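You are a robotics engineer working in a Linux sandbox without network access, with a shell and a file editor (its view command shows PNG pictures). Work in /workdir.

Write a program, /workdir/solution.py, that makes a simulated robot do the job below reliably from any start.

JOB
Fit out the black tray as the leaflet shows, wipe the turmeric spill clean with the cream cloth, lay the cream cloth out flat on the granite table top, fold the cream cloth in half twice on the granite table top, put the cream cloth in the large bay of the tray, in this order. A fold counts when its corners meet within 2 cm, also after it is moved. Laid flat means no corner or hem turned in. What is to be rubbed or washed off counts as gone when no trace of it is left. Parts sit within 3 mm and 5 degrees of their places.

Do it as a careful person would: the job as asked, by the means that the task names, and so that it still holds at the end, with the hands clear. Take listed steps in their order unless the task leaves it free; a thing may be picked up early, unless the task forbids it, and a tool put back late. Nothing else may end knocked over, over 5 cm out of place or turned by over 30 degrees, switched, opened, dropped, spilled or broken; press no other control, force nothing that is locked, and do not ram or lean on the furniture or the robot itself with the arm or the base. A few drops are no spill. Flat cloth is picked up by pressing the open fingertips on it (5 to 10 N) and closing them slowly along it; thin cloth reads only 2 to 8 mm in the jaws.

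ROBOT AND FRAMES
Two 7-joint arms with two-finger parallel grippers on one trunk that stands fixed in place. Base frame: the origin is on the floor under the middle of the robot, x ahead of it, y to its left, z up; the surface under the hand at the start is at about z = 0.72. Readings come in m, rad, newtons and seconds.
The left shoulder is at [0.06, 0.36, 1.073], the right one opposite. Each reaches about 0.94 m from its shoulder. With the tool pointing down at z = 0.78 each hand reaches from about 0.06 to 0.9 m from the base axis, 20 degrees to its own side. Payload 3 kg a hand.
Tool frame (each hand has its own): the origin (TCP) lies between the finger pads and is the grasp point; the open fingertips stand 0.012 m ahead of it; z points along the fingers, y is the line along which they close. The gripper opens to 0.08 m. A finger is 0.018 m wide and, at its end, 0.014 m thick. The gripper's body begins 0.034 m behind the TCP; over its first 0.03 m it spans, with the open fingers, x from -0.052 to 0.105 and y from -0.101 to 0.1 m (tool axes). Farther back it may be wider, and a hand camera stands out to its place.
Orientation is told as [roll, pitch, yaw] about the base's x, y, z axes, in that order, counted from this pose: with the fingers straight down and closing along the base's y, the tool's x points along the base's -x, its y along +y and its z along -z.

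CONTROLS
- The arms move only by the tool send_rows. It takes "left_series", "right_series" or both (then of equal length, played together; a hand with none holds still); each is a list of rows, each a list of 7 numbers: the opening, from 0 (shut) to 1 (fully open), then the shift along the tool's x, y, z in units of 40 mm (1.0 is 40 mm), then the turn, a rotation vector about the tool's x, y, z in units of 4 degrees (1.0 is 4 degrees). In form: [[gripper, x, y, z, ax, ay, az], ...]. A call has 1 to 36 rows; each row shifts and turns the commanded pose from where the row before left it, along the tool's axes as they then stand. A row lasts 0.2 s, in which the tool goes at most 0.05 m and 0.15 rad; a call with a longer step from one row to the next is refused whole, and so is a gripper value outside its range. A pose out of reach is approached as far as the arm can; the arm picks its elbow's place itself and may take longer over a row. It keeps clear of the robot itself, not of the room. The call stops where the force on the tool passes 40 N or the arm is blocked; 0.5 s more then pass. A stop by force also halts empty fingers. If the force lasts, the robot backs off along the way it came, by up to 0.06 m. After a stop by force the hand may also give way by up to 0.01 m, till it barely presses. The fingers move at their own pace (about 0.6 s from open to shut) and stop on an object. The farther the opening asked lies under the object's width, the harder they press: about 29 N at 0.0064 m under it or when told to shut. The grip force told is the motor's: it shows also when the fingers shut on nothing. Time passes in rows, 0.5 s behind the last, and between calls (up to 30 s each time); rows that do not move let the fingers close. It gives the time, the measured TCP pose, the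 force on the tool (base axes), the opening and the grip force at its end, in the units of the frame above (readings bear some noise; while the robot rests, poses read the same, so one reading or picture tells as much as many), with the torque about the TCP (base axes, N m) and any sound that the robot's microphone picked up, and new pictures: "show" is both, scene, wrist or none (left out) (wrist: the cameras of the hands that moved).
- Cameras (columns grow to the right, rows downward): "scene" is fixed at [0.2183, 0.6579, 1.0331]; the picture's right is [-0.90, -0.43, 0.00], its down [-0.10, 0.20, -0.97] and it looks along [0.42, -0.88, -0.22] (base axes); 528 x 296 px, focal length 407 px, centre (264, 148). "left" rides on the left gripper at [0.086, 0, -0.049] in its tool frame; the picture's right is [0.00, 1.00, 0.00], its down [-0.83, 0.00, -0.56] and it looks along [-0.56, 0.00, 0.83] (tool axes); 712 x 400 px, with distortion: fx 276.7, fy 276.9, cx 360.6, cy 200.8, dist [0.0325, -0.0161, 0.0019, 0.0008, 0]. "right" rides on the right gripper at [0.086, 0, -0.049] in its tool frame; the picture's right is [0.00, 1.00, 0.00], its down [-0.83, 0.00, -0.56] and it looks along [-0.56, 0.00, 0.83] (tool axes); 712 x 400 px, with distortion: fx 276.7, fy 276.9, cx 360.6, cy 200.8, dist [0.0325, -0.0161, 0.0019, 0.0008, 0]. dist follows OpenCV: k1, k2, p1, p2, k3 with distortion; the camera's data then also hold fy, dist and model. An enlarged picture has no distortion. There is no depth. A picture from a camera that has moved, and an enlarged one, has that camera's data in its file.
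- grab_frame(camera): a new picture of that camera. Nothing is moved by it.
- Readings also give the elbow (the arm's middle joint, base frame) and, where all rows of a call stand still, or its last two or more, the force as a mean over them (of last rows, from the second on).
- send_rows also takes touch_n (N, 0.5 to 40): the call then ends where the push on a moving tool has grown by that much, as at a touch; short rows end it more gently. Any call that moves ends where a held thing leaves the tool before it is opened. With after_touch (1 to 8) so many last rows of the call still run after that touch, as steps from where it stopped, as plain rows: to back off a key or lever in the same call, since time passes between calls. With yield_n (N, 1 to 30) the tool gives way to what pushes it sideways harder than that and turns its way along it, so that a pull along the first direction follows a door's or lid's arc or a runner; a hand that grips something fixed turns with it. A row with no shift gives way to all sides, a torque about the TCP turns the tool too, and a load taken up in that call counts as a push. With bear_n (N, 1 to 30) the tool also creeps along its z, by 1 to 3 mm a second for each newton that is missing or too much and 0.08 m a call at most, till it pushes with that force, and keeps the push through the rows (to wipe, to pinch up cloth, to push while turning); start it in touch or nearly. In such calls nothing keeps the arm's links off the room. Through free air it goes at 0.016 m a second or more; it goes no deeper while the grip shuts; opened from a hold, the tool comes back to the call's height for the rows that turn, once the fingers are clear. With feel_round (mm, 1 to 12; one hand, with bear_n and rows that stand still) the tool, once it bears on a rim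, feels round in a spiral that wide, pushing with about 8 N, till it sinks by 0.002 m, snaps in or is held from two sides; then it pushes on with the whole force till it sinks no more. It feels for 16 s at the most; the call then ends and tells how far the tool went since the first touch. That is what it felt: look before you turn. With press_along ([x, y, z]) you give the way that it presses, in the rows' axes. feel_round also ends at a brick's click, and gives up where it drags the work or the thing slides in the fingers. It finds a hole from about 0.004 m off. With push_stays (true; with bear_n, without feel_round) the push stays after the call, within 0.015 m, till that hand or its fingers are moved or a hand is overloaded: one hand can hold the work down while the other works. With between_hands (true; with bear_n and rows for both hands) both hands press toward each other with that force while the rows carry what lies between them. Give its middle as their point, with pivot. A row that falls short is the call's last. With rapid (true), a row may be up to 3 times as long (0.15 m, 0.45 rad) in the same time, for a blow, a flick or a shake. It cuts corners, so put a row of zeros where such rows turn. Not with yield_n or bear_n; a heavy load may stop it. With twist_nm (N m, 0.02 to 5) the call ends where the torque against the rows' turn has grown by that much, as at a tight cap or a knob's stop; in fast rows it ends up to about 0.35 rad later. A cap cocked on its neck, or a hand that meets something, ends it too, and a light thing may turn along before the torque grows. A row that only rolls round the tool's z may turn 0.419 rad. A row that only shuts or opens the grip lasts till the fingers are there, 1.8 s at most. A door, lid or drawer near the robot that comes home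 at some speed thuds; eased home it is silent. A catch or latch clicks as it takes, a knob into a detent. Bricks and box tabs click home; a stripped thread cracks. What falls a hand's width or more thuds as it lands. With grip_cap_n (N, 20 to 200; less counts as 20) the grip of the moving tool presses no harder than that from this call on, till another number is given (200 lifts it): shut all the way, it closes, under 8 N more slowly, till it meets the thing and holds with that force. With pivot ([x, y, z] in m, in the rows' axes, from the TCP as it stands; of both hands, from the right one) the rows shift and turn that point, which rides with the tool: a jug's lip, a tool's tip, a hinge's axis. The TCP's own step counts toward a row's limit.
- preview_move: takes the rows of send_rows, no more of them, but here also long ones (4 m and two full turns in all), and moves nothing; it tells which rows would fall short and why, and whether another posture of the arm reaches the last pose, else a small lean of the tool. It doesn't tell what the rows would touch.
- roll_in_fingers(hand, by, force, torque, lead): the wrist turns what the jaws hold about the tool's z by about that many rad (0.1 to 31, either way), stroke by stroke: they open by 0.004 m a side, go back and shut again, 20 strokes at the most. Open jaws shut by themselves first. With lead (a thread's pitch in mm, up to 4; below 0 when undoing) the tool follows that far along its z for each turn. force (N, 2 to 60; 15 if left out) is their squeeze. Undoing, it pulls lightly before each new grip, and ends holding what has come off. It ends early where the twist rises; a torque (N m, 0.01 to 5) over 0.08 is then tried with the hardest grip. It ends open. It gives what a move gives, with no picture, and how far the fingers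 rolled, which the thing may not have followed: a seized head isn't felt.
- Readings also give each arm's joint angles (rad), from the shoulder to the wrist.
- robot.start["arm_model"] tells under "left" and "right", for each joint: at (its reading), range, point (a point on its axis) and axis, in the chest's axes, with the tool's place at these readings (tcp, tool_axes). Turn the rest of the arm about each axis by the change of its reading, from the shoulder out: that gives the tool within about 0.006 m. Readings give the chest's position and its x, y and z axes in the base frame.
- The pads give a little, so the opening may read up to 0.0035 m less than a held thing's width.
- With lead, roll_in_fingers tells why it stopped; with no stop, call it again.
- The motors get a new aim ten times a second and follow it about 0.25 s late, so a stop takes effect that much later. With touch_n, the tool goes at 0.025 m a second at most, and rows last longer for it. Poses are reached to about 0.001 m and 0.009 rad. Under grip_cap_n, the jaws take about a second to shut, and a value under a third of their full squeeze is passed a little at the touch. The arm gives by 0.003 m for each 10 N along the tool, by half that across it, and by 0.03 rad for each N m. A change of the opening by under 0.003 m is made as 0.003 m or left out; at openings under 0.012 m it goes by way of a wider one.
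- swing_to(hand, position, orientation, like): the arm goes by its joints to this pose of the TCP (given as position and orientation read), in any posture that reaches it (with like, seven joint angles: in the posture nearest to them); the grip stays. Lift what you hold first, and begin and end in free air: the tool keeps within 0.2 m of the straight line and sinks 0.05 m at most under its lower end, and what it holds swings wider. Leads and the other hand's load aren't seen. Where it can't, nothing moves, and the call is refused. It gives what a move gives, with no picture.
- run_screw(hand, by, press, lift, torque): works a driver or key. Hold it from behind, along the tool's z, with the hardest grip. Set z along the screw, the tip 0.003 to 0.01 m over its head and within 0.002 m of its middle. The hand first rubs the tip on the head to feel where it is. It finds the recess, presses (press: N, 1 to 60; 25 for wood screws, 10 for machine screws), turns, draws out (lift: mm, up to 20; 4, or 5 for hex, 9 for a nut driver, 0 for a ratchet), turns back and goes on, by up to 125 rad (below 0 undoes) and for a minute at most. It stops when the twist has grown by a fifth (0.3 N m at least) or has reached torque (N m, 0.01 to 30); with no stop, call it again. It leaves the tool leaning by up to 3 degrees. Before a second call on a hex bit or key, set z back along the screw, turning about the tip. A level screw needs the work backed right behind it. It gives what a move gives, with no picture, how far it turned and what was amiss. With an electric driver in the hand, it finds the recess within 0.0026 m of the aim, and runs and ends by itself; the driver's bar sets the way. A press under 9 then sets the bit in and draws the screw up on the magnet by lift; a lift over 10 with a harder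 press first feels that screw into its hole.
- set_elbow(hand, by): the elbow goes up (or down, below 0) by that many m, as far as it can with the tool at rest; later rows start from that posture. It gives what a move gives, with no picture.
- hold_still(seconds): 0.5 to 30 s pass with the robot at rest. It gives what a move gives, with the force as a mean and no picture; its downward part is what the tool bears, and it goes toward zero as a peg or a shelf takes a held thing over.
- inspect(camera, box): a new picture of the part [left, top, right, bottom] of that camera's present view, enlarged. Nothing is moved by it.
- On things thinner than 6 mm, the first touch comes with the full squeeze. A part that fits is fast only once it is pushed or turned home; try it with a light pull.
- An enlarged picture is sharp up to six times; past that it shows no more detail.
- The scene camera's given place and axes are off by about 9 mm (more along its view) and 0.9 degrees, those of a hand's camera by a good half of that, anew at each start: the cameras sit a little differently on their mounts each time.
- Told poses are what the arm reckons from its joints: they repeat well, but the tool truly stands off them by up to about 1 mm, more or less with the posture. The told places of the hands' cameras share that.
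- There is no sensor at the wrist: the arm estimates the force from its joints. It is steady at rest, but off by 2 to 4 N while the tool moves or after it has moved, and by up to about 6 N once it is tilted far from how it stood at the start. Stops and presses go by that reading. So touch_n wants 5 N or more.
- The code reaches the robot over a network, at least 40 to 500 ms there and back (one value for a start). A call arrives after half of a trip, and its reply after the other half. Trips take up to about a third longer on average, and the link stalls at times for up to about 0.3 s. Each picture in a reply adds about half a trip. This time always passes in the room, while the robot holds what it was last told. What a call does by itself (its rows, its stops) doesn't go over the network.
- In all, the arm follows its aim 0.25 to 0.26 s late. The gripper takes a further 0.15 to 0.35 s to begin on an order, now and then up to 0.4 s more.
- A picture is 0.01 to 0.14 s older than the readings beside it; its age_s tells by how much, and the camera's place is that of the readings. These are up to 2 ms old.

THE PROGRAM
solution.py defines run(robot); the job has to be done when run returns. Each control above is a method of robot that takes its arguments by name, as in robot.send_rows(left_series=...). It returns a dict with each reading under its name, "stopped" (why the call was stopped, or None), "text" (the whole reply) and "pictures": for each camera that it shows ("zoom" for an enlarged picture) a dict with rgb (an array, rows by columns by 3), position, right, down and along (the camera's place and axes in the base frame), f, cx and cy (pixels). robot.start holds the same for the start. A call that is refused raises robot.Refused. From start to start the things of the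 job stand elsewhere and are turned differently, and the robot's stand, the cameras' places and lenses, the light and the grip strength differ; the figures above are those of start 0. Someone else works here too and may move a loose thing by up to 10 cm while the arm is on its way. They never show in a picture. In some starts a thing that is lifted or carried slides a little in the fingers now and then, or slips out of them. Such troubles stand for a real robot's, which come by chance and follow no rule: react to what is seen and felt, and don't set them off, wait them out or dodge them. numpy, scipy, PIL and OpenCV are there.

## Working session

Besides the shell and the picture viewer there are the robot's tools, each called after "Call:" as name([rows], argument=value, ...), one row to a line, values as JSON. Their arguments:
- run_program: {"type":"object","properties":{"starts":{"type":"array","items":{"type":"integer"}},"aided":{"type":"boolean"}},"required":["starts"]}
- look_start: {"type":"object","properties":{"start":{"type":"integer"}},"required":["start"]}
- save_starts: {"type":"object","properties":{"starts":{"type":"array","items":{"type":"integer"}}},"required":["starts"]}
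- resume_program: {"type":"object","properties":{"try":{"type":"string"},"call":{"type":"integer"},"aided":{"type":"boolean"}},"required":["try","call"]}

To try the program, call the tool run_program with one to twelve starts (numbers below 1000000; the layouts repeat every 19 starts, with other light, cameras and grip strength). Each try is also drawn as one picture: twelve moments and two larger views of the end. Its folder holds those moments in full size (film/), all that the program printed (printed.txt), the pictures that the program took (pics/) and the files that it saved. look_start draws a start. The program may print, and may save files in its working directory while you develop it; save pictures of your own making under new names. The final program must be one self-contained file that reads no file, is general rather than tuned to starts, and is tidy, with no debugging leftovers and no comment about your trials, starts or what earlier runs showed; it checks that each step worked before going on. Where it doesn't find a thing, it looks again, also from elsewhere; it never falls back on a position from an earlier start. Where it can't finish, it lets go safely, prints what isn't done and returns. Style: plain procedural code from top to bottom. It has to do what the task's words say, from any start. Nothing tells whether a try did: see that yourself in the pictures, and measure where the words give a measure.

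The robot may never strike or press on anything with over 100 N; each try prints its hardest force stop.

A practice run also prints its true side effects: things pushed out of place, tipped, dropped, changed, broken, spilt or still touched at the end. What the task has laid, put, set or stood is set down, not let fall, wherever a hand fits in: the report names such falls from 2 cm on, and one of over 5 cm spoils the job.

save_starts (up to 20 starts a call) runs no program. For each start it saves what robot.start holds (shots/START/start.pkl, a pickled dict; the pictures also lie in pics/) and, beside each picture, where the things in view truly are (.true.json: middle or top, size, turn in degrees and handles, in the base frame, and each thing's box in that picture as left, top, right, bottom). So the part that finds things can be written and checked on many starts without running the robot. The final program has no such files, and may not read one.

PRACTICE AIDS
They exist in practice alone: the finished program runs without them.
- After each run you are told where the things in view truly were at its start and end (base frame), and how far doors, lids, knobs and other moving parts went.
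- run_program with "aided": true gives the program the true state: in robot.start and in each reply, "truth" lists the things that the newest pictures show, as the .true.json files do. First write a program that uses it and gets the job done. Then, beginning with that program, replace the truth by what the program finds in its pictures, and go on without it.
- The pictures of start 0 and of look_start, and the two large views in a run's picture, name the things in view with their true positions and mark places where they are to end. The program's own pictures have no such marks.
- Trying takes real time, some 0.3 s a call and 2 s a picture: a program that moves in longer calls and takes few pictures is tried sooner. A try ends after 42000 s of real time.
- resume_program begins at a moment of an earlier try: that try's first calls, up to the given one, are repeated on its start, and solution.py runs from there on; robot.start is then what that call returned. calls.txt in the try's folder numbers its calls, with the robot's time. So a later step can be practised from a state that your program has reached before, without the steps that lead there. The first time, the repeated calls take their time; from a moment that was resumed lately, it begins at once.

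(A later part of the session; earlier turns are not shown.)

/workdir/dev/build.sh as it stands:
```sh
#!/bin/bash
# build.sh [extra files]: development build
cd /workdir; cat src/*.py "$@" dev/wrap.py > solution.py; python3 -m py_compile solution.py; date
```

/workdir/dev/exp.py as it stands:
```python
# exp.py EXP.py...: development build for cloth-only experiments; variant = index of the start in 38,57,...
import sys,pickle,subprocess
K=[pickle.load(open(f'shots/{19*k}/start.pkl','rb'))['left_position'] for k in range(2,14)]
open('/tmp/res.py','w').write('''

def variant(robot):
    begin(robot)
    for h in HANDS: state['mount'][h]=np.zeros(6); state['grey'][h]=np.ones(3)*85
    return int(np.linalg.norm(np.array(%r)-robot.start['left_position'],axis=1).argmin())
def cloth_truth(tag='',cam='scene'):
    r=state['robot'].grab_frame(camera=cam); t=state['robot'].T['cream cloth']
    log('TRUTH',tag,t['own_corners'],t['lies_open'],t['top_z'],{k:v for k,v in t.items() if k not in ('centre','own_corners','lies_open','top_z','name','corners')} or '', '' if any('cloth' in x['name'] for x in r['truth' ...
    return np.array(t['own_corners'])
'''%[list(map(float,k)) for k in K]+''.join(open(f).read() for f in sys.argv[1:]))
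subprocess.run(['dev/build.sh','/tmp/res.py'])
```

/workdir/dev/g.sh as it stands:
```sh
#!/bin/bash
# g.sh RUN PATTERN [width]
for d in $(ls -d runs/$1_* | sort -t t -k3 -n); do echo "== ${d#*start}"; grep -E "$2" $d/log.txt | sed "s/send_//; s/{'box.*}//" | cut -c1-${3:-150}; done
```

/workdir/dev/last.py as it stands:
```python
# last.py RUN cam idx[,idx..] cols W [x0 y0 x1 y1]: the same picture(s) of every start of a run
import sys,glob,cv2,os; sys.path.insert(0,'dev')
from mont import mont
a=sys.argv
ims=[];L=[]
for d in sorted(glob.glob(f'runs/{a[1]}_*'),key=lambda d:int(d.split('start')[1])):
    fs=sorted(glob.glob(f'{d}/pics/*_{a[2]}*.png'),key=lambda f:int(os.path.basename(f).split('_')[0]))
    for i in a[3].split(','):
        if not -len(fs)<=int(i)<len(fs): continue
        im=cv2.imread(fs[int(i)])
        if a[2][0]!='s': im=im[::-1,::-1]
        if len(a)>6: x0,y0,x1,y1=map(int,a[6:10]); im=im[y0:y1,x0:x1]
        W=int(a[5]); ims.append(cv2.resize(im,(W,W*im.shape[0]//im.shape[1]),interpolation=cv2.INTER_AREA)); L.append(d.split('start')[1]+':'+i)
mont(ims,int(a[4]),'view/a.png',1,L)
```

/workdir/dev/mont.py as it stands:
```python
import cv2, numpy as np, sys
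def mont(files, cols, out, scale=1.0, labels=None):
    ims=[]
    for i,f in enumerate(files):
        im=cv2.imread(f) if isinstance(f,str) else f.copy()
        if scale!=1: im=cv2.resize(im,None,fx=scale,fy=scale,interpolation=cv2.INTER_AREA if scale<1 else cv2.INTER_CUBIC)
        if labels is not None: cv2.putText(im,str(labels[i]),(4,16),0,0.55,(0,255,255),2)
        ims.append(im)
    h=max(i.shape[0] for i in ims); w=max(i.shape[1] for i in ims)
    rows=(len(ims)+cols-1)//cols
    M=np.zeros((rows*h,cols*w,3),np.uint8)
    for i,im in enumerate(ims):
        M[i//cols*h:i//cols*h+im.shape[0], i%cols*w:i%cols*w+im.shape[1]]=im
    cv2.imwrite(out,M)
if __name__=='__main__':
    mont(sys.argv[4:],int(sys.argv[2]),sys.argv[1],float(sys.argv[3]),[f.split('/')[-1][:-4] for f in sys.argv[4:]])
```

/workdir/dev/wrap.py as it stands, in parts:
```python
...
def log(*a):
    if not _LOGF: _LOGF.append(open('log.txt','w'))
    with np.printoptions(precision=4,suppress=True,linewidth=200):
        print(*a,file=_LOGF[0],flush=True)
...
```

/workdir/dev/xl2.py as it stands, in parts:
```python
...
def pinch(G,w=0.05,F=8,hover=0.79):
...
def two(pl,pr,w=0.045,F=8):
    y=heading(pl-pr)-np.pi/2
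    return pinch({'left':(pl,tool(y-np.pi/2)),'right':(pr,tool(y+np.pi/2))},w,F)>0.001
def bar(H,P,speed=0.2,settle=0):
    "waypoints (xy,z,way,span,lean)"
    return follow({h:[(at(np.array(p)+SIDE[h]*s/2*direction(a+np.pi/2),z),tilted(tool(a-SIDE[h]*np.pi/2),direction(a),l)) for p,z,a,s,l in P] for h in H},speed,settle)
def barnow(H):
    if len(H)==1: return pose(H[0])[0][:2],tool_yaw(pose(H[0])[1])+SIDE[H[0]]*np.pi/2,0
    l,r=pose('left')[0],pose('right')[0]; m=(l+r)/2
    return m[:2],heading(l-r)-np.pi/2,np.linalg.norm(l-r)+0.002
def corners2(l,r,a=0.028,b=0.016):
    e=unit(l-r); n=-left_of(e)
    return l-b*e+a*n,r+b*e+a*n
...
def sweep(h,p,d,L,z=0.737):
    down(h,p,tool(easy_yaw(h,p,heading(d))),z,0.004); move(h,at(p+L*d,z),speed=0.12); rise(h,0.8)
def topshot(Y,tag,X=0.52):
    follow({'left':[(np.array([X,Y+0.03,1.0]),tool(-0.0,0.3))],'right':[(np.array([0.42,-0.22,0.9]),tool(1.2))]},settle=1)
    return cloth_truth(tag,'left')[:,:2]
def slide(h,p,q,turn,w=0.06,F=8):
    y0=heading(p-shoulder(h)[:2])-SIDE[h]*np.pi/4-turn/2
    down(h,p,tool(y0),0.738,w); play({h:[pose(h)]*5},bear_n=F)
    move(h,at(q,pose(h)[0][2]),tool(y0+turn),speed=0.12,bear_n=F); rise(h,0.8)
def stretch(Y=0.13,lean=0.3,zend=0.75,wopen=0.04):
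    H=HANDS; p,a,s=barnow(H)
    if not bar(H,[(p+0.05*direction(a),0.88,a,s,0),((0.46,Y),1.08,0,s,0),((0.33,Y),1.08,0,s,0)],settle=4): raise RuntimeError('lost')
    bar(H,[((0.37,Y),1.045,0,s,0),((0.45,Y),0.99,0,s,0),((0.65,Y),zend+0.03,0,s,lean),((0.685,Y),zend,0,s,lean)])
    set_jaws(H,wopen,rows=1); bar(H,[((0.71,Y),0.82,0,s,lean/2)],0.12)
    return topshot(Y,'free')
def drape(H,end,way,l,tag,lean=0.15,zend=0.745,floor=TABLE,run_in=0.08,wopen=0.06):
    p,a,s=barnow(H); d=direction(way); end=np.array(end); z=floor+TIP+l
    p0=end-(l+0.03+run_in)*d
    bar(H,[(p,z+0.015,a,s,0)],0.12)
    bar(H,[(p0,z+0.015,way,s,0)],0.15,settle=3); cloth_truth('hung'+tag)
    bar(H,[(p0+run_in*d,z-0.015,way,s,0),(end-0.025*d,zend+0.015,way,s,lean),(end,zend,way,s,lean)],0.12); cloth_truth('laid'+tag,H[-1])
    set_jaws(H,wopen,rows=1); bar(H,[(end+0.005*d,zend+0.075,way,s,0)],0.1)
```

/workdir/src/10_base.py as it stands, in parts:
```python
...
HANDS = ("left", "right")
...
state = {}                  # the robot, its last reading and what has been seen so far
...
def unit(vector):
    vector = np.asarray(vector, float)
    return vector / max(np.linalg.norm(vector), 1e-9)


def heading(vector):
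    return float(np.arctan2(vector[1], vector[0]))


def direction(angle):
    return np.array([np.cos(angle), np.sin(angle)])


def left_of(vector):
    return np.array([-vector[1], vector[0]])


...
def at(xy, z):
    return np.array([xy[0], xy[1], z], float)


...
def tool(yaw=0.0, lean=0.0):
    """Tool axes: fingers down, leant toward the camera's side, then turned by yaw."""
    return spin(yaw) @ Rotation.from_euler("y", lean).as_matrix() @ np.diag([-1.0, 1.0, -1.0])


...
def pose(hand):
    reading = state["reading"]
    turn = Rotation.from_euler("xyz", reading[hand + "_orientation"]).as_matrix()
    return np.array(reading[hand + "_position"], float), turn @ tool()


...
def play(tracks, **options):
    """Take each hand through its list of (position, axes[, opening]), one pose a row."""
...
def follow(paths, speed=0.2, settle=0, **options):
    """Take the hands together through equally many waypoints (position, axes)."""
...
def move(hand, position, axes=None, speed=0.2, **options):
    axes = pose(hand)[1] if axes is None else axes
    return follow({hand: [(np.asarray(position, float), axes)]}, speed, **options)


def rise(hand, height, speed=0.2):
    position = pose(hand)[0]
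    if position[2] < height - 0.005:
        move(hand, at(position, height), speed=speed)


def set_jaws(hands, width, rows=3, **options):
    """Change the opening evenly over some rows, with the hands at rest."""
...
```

```bash
cd /workdir; cat > dev/gaps.py <<'EOF'
# gaps.py RUN [pattern]: corner gaps in mm at each logged truth
import sys,glob,re,json,numpy as np
pat=sys.argv[2] if len(sys.argv)>2 else '.'
vec=len(sys.argv)>3
f=lambda v:'(%.0f,%.0f)'%tuple(v[:2]) if vec else '%.0f'%np.linalg.norm(v)
for d in sorted(glob.glob(f'runs/{sys.argv[1]}_*'),key=lambda d:int(d.split('start')[1])):
    out=[]
    for l in open(d+'/log.txt'):
        m=re.match(r'TRUTH (\w*) (\[\[.*?\]\]) (\S+)',l)
        if l.startswith('WIDTH') and not vec: out.append('w'+'/'.join('%.1f'%(1000*float(x)) for x in l.split()[1:]))
        if 'stopped in' in l: out.append('STOP:'+l.split('hand): ')[-1][4:20])
        if 'out of reach' in l: out.append('REACH')
        if m and re.search(pat,m[1]):
            c=np.array(json.loads(m[2]))*1000; D=np.linalg.norm(c[:,None]-c,axis=2)
            out.append(m[1]+' '+(('%.0f'%D.max()+(''.join(f(x-c.mean(0)) for x in c) if vec else '')) if D.max()<150 else f(c[0]-c[1])+','+f(c[3]-c[2]) if D[0,1]+D[2,3]<200 else f(c[0]-c[3])+','+f(c[1]-c[2]) if D[0,3]+D[1,2]<200 else m[3]))
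    print(d.split('start')[1],'|'.join(out))
EOF
python dev/gaps.py 017 'free|hung|fold|laid|sto|pinched3'; python dev/gaps.py 017 'fold|hung2' v; python dev/last.py 017 right -4 4 480 130 60 600 380
```

```text
38 w1.8/10.1|free 0.99|w2.5/2.2|hung1 19,21|laid1 15,32|fold1 15,33|STOP:held thing left |w2.2|hung2 0.29|laid2 0.35|fold2 0.36|w6.1|pinched3 0.32|hung3 109,32|laid3 131|stowed 135
57 w4.0/10.6|free 1.0|w1.6/5.4|hung1 55,9|laid1 62,9|fold1 61,8|w6.2|hung2 44|laid2 35|fold2 35|w8.0|pinched3 45|hung3 42|laid3 56|stowed 55
76 w3.7/8.7|free 1.0|w2.5/2.3|hung1 19,30|laid1 8,44|fold1 9,44|w3.0|hung2 64|laid2 38|fold2 39|w3.2|pinched3 45|hung3 51|laid3 40|stowed 40
95 w8.5/10.7|free 1.0|w2.2/3.3|hung1 51,15|laid1 56,14|fold1 55,14|w3.3|hung2 69|laid2 55|fold2 55|STOP:held thing left |w3.7|pinched3 53|hung3 53|laid3 47|stowed 48
114 STOP:held thing left |w1.8/1.5|free 0.99|STOP:held thing left |w1.8/1.8|hung1 0.27|laid1 0.38|fold1 0.38|w3.0|hung2 0.12|laid2 0.29|fold2 0.31|w4.3|pinched3 0.28|hung3 0.13|laid3 0.27|stowed 0.28
133 STOP:held thing left |w2.1/1.8|free 0.98|w2.1/3.0|hung1 87,42|laid1 74,36|fold1 74,36|w3.3|hung2 113|laid2 23,147|fold2 23,148|w8.1|pinched3 26,148|hung3 85|laid3 96|stowed 96
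152 w9.9/12.3|STOP:held thing left 
171 w8.2/9.5|free 0.97|w2.6/2.4|hung1 27,41|laid1 51,35|fold1 52,34|w8.3|hung2 71|laid2 63|fold2 65|w4.8|pinched3 69|hung3 89|laid3 79|stowed 81
190 STOP:held thing left |w1.9/10.3|free 0.98|w5.5/2.4|hung1 36,32|laid1 37,29|fold1 36,29|w12.0|hung2 93|laid2 43|fold2 41|w7.0|pinched3 46|hung3 54|laid3 51|stowed 52
209 w9.0/9.0|free 0.89|w2.2/2.2|hung1 78,9|laid1 90,11|fold1 87,11|w3.6|hung2 158,25|laid2 168,26|fold2 169,25|STOP:held thing left |w3.4|pinched3 166,24|hung3 148|laid3 145|stowed 145
228 w3.4/10.9|free 1.0|w2.6/3.9|hung1 11,21|laid1 2,7|fold1 2,7|w12.5|hung2 0.27|laid2 170,27|fold2 170,27|w4.7|pinched3 0.27|hung3 117,51|laid3 70,47|stowed 68,49
247 w1.9/8.6|STOP:held thing left 
38 fold1 (3,15),(2,33)|STOP:held thing left |hung2 0.29|fold2 0.36
57 fold1 (-43,43),(-7,4)|hung2 44(-26,16)(4,-9)(14,-0)(7,-6)|fold2 35(-18,4)(-4,5)(16,4)(8,-14)
76 fold1 (6,7),(42,14)|hung2 64(-14,23)(3,-9)(5,-38)(5,24)|fold2 39(2,15)(-2,-2)(-16,-17)(16,3)
95 fold1 (-19,51),(2,14)|hung2 69(-29,35)(2,-16)(21,-5)(5,-13)|fold2 55(-34,4)(20,3)(18,19)(-4,-26)|STOP:held thing left 
114 STOP:held thing left |STOP:held thing left |fold1 0.38|hung2 0.12|fold2 0.31
133 STOP:held thing left |fold1 (56,48),(-7,35)|hung2 113(-25,38)(-11,2)(-6,8)(41,-48)|fold2 (20,-8),(110,-99)
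152 STOP:held thing left 
171 fold1 (-43,28),(32,-12)|hung2 71(-31,26)(8,-4)(22,2)(0,-24)|fold2 65(-32,-18)(1,19)(22,17)(8,-17)
190 STOP:held thing left |fold1 (-36,2),(-29,4)|hung2 93(5,26)(-19,-31)(3,-37)(10,42)|fold2 41(-23,-6)(-2,22)(18,-4)(7,-11)
209 fold1 (-39,78),(-9,-6)|hung2 (-137,78),(10,-22)|fold2 (-150,77),(-6,-24)|STOP:held thing left 
228 fold1 (2,0),(7,-2)|hung2 0.27|fold2 (12,170),(-20,18)
247 STOP:held thing left 
```

View /workdir/view/a.png

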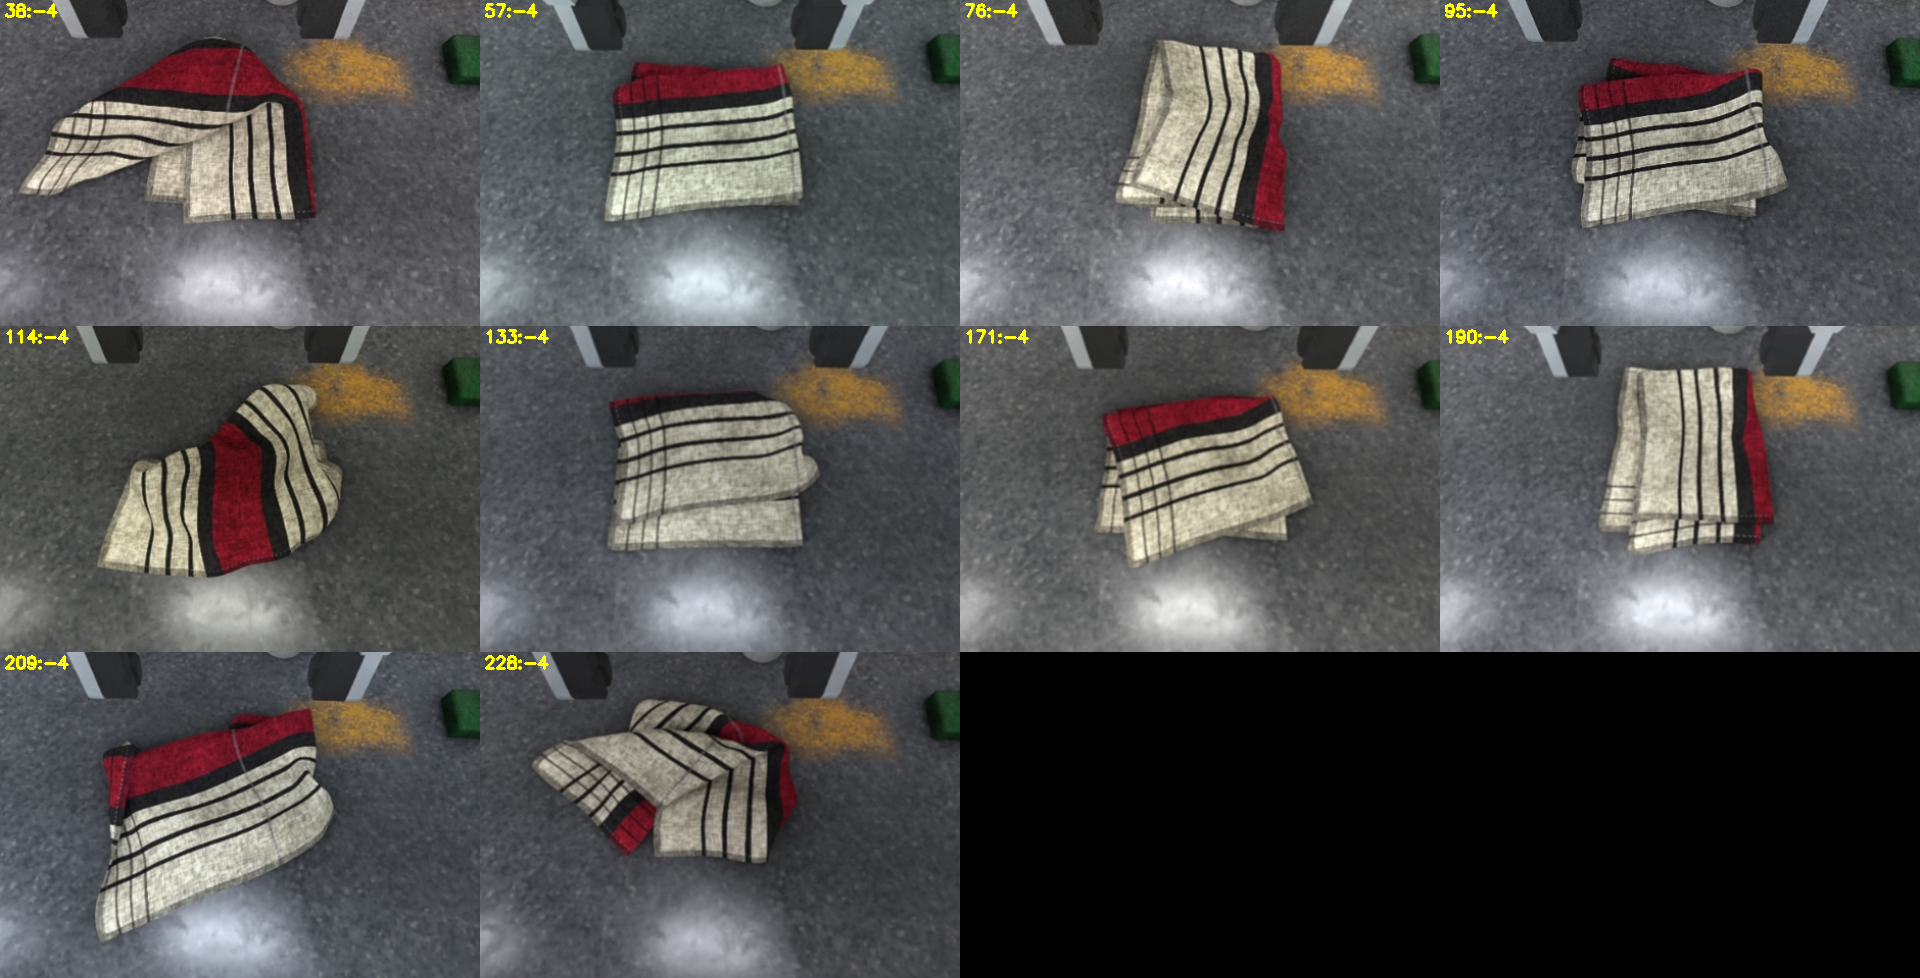

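```bash
cd /workdir; python dev/last.py 017 left -1 4 480 130 60 600 380; cp view/a.png view/b.png; python dev/last.py 017 left 1 4 400 130 60 600 380; dev/g.sh 017 'TRUTH (turned|free|hung1)' 150 | head -24
```

```text
== 38
TRUTH free [[0.722, 0.268, 0.732], [0.731, -0.006, 0.721], [0.372, -0.012, 0.721], [0.371, 0.268, 0.721]] 0.99 0.732  
TRUTH hung1 [[0.387, 0.292, 0.738], [0.403, 0.014, 0.74], [0.391, 0.001, 0.752], [0.374, 0.278, 0.741]] 0.08 0.916  
== 57
TRUTH free [[0.712, 0.267, 0.734], [0.708, -0.001, 0.74], [0.356, -0.003, 0.721], [0.363, 0.276, 0.721]] 1.0 0.74  
TRUTH turned [[0.402, 0.343, 0.728], [0.674, 0.341, 0.739], [0.684, -0.006, 0.721], [0.407, -0.009, 0.721]] 1.0 0.739  
TRUTH hung1 [[0.418, 0.332, 0.741], [0.464, 0.304, 0.753], [0.438, -0.029, 0.742], [0.431, -0.024, 0.74]] 0.13 0.879  
== 76
TRUTH free [[0.716, 0.266, 0.733], [0.73, -0.006, 0.733], [0.375, -0.023, 0.721], [0.364, 0.258, 0.721]] 1.0 0.733  
TRUTH hung1 [[0.402, 0.283, 0.739], [0.412, 0.031, 0.754], [0.409, 0.001, 0.753], [0.384, 0.278, 0.738]] 0.13 0.912  
== 95
TRUTH free [[0.713, 0.265, 0.733], [0.703, -0.003, 0.745], [0.357, -0.001, 0.721], [0.364, 0.277, 0.721]] 1.0 0.745  
TRUTH turned [[0.406, 0.347, 0.729], [0.676, 0.342, 0.743], [0.681, -0.004, 0.721], [0.406, -0.003, 0.721]] 1.0 0.743  
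TRUTH hung1 [[0.429, 0.343, 0.766], [0.457, 0.305, 0.748], [0.41, -0.029, 0.742], [0.412, -0.015, 0.747]] 0.16 0.875  
== 114
TRUTH free [[0.71, 0.278, 0.734], [0.744, 0.011, 0.723], [0.386, -0.031, 0.721], [0.364, 0.249, 0.721]] 0.99 0.738  
TRUTH hung1 [[0.543, -0.046, 0.721], [0.39, 0.014, 0.734], [0.392, -0.046, 0.767], [0.383, 0.148, 0.721]] 0.27 0.908  
== 133
TRUTH free [[0.716, 0.276, 0.733], [0.658, 0.058, 0.725], [0.381, -0.023, 0.721], [0.366, 0.257, 0.721]] 0.98 0.737  
TRUTH turned [[0.415, 0.361, 0.729], [0.633, 0.286, 0.726], [0.706, 0.02, 0.721], [0.427, 0.006, 0.721]] 0.97 0.737  
TRUTH hung1 [[0.409, 0.356, 0.779], [0.465, 0.322, 0.721], [0.432, -0.026, 0.745], [0.407, 0.007, 0.741]] 0.15 0.88  
== 152
== 171
TRUTH free [[0.716, 0.262, 0.742], [0.711, -0.004, 0.738], [0.358, 0.004, 0.721], [0.374, 0.283, 0.721]] 0.97 0.742  
```

View /workdir/view/b.png

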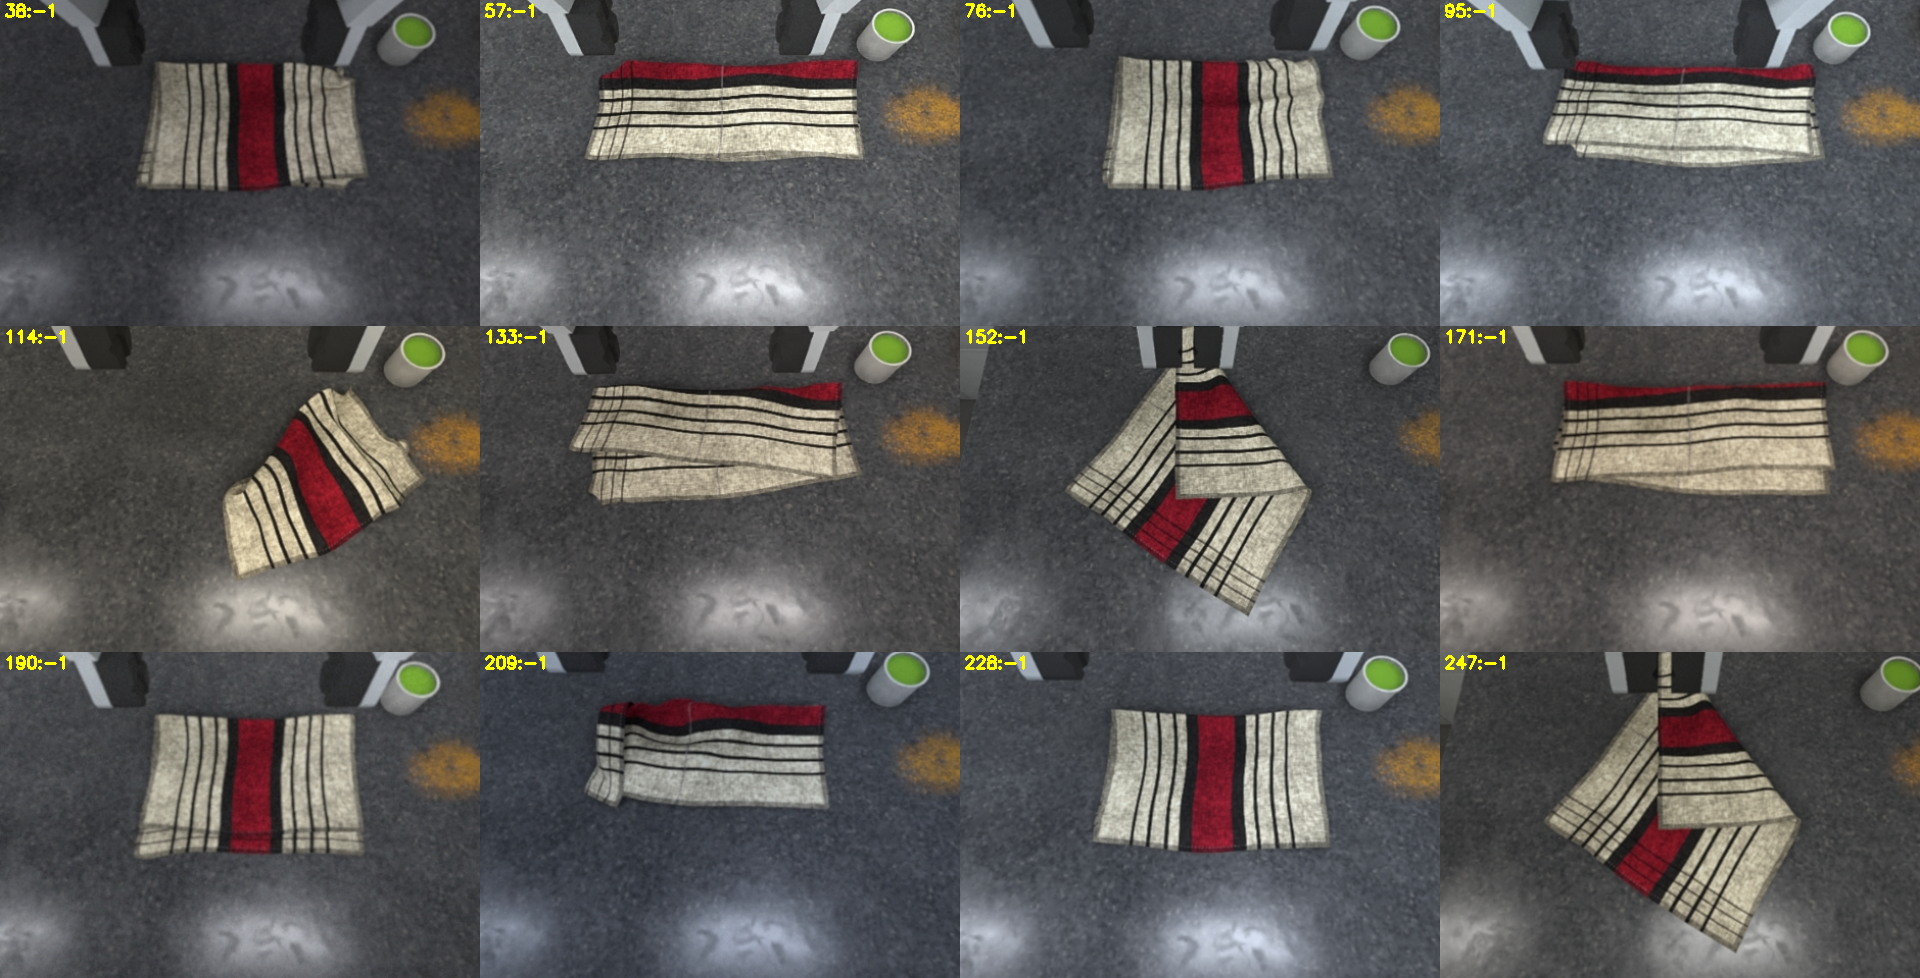

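View /workdir/view/a.png

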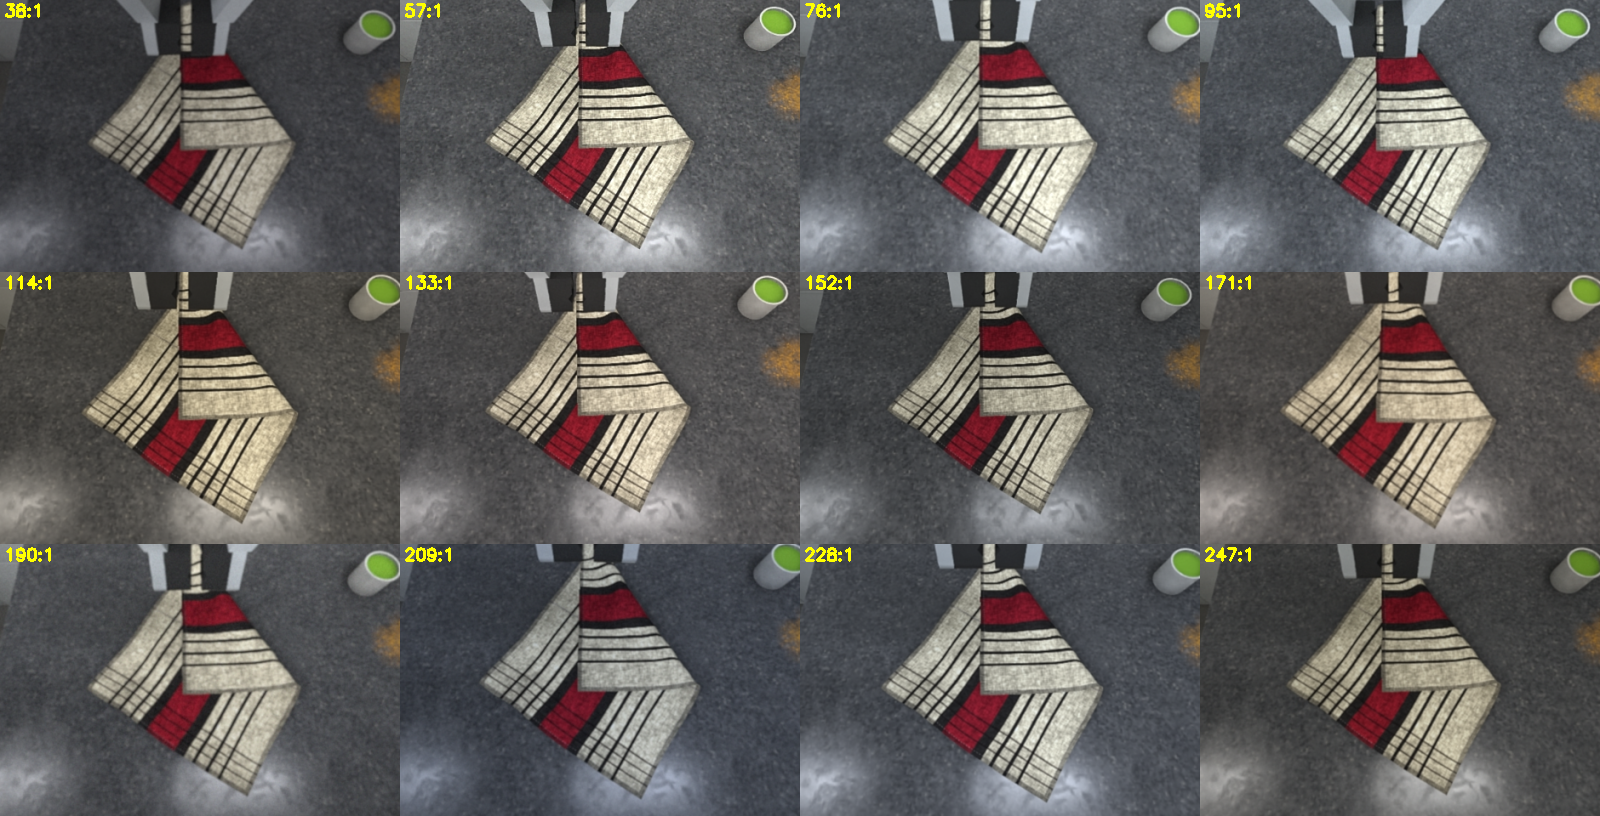

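```bash
cd /workdir; grep -n "TRUTH free" -B2 runs/017_start95/log.txt | cut -c1-200; grep -A4 "WIDTH 0.0018 0.0018" runs/017_start114/log.txt | cut -c1-230; cat > dev/x11.py <<'EOF'
def run(robot):
    variant(robot)
    for h in HANDS: state['grip'][h]=0.0
    c=cloth_truth('a','left')[:,:2]
    # close look at curled corner from the side
    follow({'left':[(np.array([0.45,0.4,0.9]),tool(-1.57))],'right':[(np.array([0.70,-0.02,0.79]),tool(1.57))]},settle=1); cloth_truth('b','right')
    p=(c[2]+c[3])/2; a=heading(c[3]-c[2])-np.pi/2; d=direction(a); H=HANDS; s=0.25
    bar(H,[(p+0.28*d,0.79,a,s,0),(p+0.28*d,0.736,a,s,0)],0.15,settle=1)
    bar(H,[(p+0.28*d,0.736,a,s,0),(p+0.37*d,0.736,a,s,0),(p+0.37*d,0.79,a,s+0.05,0)],0.06,settle=1); cloth_truth('stroked','right')
    for F,u in ((10,0.335),(25,0.32)):
        bar(H,[(p+0.28*d,0.79,a,s,0),(p+0.28*d,0.738,a,s,0),(p+u*d,0.738,a,s,0)],0.1,settle=1)
        play({h:[pose(h)]*12 for h in H},bear_n=F)
        bar(H,[(p+u*d,0.76,a,s,0),(p+0.35*d,0.79,a,s+0.05,0)],0.1,settle=1); cloth_truth('pressed','right')
    for s in (0.16,0.14,0.13,0.12,0.11,0.10):
        ok=bar(H,[((0.55,0.1),0.85,0,s,0)],settle=1); log('SPAN',s,ok,barnow(H))
        if not ok: break
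EOF
python dev/exp.py dev/xl2.py dev/x11.py
```

```text
19-  #16 35.3 send_  L [0.5189, 0.1594, 1.0002] [-0.004, 0.302, 0.0] F[-0.1, 0.1, 0.5] w0.0799 R [0.4202, -0.2207, 0.9012] [-0.002, -0.002, 1.199] F[-0.4, -0.9, -0.8] w0.0799 
20-  #17 grab_frame left
21:TRUTH free [[0.713, 0.265, 0.733], [0.703, -0.003, 0.745], [0.357, -0.001, 0.721], [0.364, 0.277, 0.721]] 1.0 0.745  
WIDTH 0.0018 0.0018
  #24 73.0 send_  L [0.5358, 0.2457, 0.9076] [-0.005, 0.0, -1.461] F[1.0, 1.4, -0.2] w0.0 R [0.5611, 0.0079, 0.9076] [0.005, 0.0, 1.679] F[1.3, -0.7, 0.0] w0.0018 
  #25 75.6 send_  L [0.3859, 0.2699, 0.9118] [0.0, 0.0, -1.573] F[0.6, -2.1, -0.1] w0.0 R [0.386, 0.0289, 0.9118] [-0.002, 0.002, 1.574] F[3.1, 0.5, 0.0] w0.0018 
  #26 grab_frame scene
TRUTH hung1 [[0.543, -0.046, 0.721], [0.39, 0.014, 0.734], [0.392, -0.046, 0.767], [0.383, 0.148, 0.721]] 0.27 0.908  
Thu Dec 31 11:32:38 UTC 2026
```

Call:
resume_program(try="017_start95", call=16, aided=true)

```text
start 95: the program ran to its end; ended at 69 s after 20 calls; force stops 0; side effects: none; picture: runs/018_start95/film.png
truly, at the start (base frame, m): yellow rack middle [0.742, -0.272, 0.734], turned -100.0 degrees; white soap tub middle [0.706, -0.069, 0.742], turned -57.0 degrees; green scourer middle [0.601, -0.287, 0.73], turned 88.0 degrees; cream cloth middle [0.582, 0.195, 0.725], its own corners [[0.594, 0.227, 0.725], [0.382, 0.143, 0.724], [0.515, 0.233, 0.722], [0.785, 0.244, 0.721]], 57% lying open; turmeric spill middle [0.59, -0.15, 0.72], turned -90.0 degrees; granite table top top [0.65, -0.15, 0.72], turned -90.0 degrees; large bay of the tray top [0.602, -0.485, 0.724], turned -90.0 degrees; black tray middle [0.645, -0.485, 0.733], turned -90.0 degrees
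truly, at the end (base frame, m): yellow rack middle [0.742, -0.272, 0.734], turned -100.0 degrees; white soap tub middle [0.706, -0.069, 0.742], turned -57.0 degrees; green scourer middle [0.601, -0.287, 0.73], turned 88.0 degrees; cream cloth middle [0.537, 0.128, 0.721], its own corners [[0.722, 0.264, 0.727], [0.713, -0.011, 0.726], [0.358, 0.001, 0.721], [0.367, 0.277, 0.721]], 100% lying open; turmeric spill middle [0.59, -0.15, 0.72], turned -90.0 degrees; granite table top top [0.65, -0.15, 0.72], turned -90.0 degrees; leaflet middle [0.934, -0.135, 0.853], turned -96.0 degrees
```

```bash
cd /workdir; grep -E "TRUTH|SPAN|reach|stopped" runs/018_start95/log.txt | cut -c1-330; python dev/last.py 018 right -4,-3,-2,-1 2 712
```

```text
TRUTH a [[0.713, 0.265, 0.733], [0.703, -0.003, 0.745], [0.357, -0.001, 0.721], [0.364, 0.277, 0.721]] 1.0 0.745  
TRUTH b [[0.713, 0.265, 0.733], [0.703, -0.003, 0.745], [0.357, -0.001, 0.721], [0.364, 0.277, 0.721]] 1.0 0.745  
TRUTH stroked [[0.722, 0.263, 0.726], [0.713, -0.009, 0.729], [0.357, 0.0, 0.721], [0.366, 0.277, 0.721]] 1.0 0.729  
TRUTH pressed [[0.722, 0.263, 0.726], [0.713, -0.009, 0.728], [0.357, 0.0, 0.721], [0.366, 0.277, 0.721]] 1.0 0.728  
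TRUTH pressed [[0.722, 0.264, 0.727], [0.713, -0.011, 0.726], [0.358, 0.001, 0.721], [0.367, 0.277, 0.721]] 1.0 0.727  
SPAN 0.16 True (array([0.5499, 0.0994]), -0.008700836985860771, np.float64(0.1629113420489681))
SPAN 0.14 True (array([0.5504, 0.0998]), 0.0007142855928086167, np.float64(0.14200232140932523))
SPAN 0.13 True (array([0.5501, 0.0999]), -0.008441856250183788, np.float64(0.13230560233543298))
SPAN 0.12 True (array([0.5502, 0.1   ]), 0.011685611639767224, np.float64(0.12180822175460246))
SPAN 0.11 True (array([0.55  , 0.1002]), -0.009115517796642214, np.float64(0.11170474009813795))
SPAN 0.1 True (array([0.55  , 0.1001]), 0.0019417451324430512, np.float64(0.10500504841996824))
```

View /workdir/view/a.png

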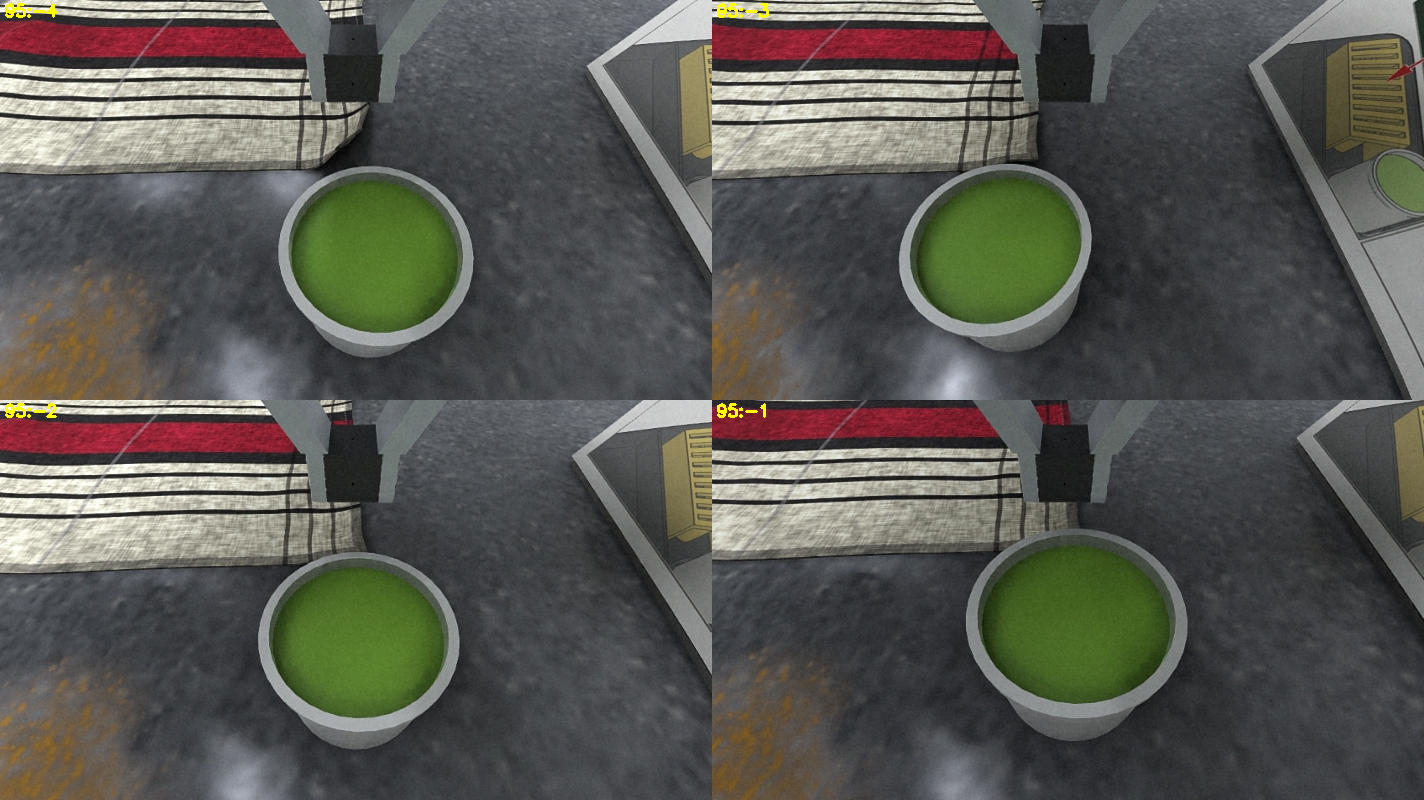

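```bash
cd /workdir; cat >> dev/xl2.py <<'EOF'
def smooth(l,r,z,back=0.07,inset=0.012):
    "stroke outward over the far corners l, r"
    a=heading(l-r)-np.pi/2; d=direction(a); p=(l+r)/2; s=np.linalg.norm(l-r)-2*inset
    for h in HANDS: state['grip'][h]=0.0; rise(h,0.79)
    bar(HANDS,[(p-back*d,0.79,a,s,0)],0.15); bar(HANDS,[(p-back*d,z+0.001,a,s,0)],0.08,settle=1)
    bar(HANDS,[(p-back*d,z,a,s,0),(p+0.012*d,z,a,s,0),(p+0.02*d,z+0.01,a,s,0)],0.07); bar(HANDS,[(p+0.02*d,0.8,a,s,0)])
def foldover(goal,way,bite,H,lean=0.3,zend=0.752,wopen=0.08,tag=''):
    p,t,s=barnow(HANDS); d=direction(way); g=goal-bite*d; z=0.735
    P=[(p+(g-p)*u,zz,t+(way-t)*u,s,lean*u) for u,zz in ((0.1,z+0.45*H),(0.3,z+0.88*H),(0.55,z+H),(0.8,z+0.68*H),(1,zend))]
    if not bar(HANDS,P[:2],0.12): return False
    cloth_truth('up'+tag,'left')
    if not bar(HANDS,P[2:],0.12,settle=1): return False
    cloth_truth('laid'+tag,'left')
    set_jaws(HANDS,wopen,rows=1); bar(HANDS,[(g+0.01*d,0.8,way,s,lean/2)],0.1)
    return True
def unpinch(h,w,z=0.742):
    move(h,at(pose(h)[0],z),speed=0.06,settle=1); play({h:[pose(h)]*5},bear_n=6)
    set_jaws([h],w,rows=5,bear_n=6); rise(h,0.81,0.1)
EOF
cat > dev/x12.py <<'EOF'
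def run(robot):
    v=variant(robot); h='left'; R=('right',)
    c=cloth_truth()[:,:2]
    m=(c[1]+c[3])/2; n=left_of(c[3]-m); d=unit(m+n-c[0])
    sweep(h,np.array([0.525,0.19]),d,0.16)
    c=cloth_truth('opened')[:,:2]; move('right',(0.42,-0.1,0.85),tool(1.2))
    w=[0.04,0.046][v%2]
    if not two(*corners2(c[0],c[1],w/2+0.002),w=w): return
    c=stretch(zend=0.755,wopen=0.08)
    if robot.T['cream cloth']['lies_open']<0.8: return
    e=unit(c[3]-c[2]); d=-left_of(e)
    smooth(*[c[j]+0.353*unit(c[i]-c[j]) for i,j in ((0,3),(1,2))],0.736,0.1); c=cloth_truth('smooth')[:,:2]
    w=[0.04,0.046][v//2%2]; a=w/2+[0.002,-0.003][v%2]
    if not two(*corners2(c[3],c[2],a),w=w): return
    c=cloth_truth('pinched')[:,:2]
    if not foldover((c[0]+c[1])/2,heading(c[0]-c[1])-np.pi/2,a+w/2-0.004,0.11,tag='1'): return
    c=cloth_truth('rel1')[:,:2]; smooth(c[0],c[1],0.737,0.09); c=topshot(0.13,'fold1',0.58)
    slide(h,c.mean(0)-[0.08,0],np.array([0.56,0.15]),np.pi/2+0.05,0.07); c=cloth_truth('turned')[:,:2]
    w=[0.045,0.06][v//6]; F=[6,10,16][v%3]; a=w/2+0.003
    n,f=(c[1]+c[2])/2,(c[0]+c[3])/2
    if n[0]>f[0]: n,f=f,n
    d=unit(f-n); e=left_of(d)
    if not two(*corners2(n,n-0.165*e,a,0.02),w=w,F=F): return
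    c=cloth_truth('pinched')[:,:2]; f=c[np.argsort(c[:,0])[2:]].mean(0)
    if not foldover(f-0.0825*e,heading(d),a+w/2-0.004,0.08,zend=0.757,tag='2'): return
    cloth_truth('rel2'); smooth(f,f-0.15*e,0.741,0.08)
    c=topshot(0.13,'fold2',0.58); move('left',(0.45,0.45,0.95),tool(0)); h='right'; k=v//2%3
    if k==0:
        m=f-0.08*e-0.06*d; A=tool(heading(d)+np.pi/2)
        if pinch({h:(m,A)},0.07,10)<0.001: return
        follow({h:[(at(m,0.84),A),(at(m-[0.08,0.05],0.84),A)]},0.1,settle=2); cloth_truth('hung3',h); unpinch(h,0.07)
    elif k==1:
        m=f-0.04*e-0.04*d; g=heading(d+e); A=tool(g+np.pi/2)
        if pinch({h:(m,A)},0.05,10)<0.001: return
        cloth_truth('pinched3',h); drape(R,(0.58,0.13),g,0.15,'3',zend=0.755,lean=0)
    else:
        m=f-0.06*e-0.035*d; g=heading(d); A=tool(g+np.pi/2)
        if pinch({h:(m,A)},0.05,10)<0.001: return
        cloth_truth('pinched3',h); drape(R,(0.6,0.1),g,0.1,'3',zend=0.755,lean=0)
    move(h,(0.52,0.08,0.92),tool(0,0.3),settle=1); cloth_truth('stowed',h)
EOF
python dev/exp.py dev/xl2.py dev/x12.py
```

```text
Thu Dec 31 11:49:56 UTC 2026
```

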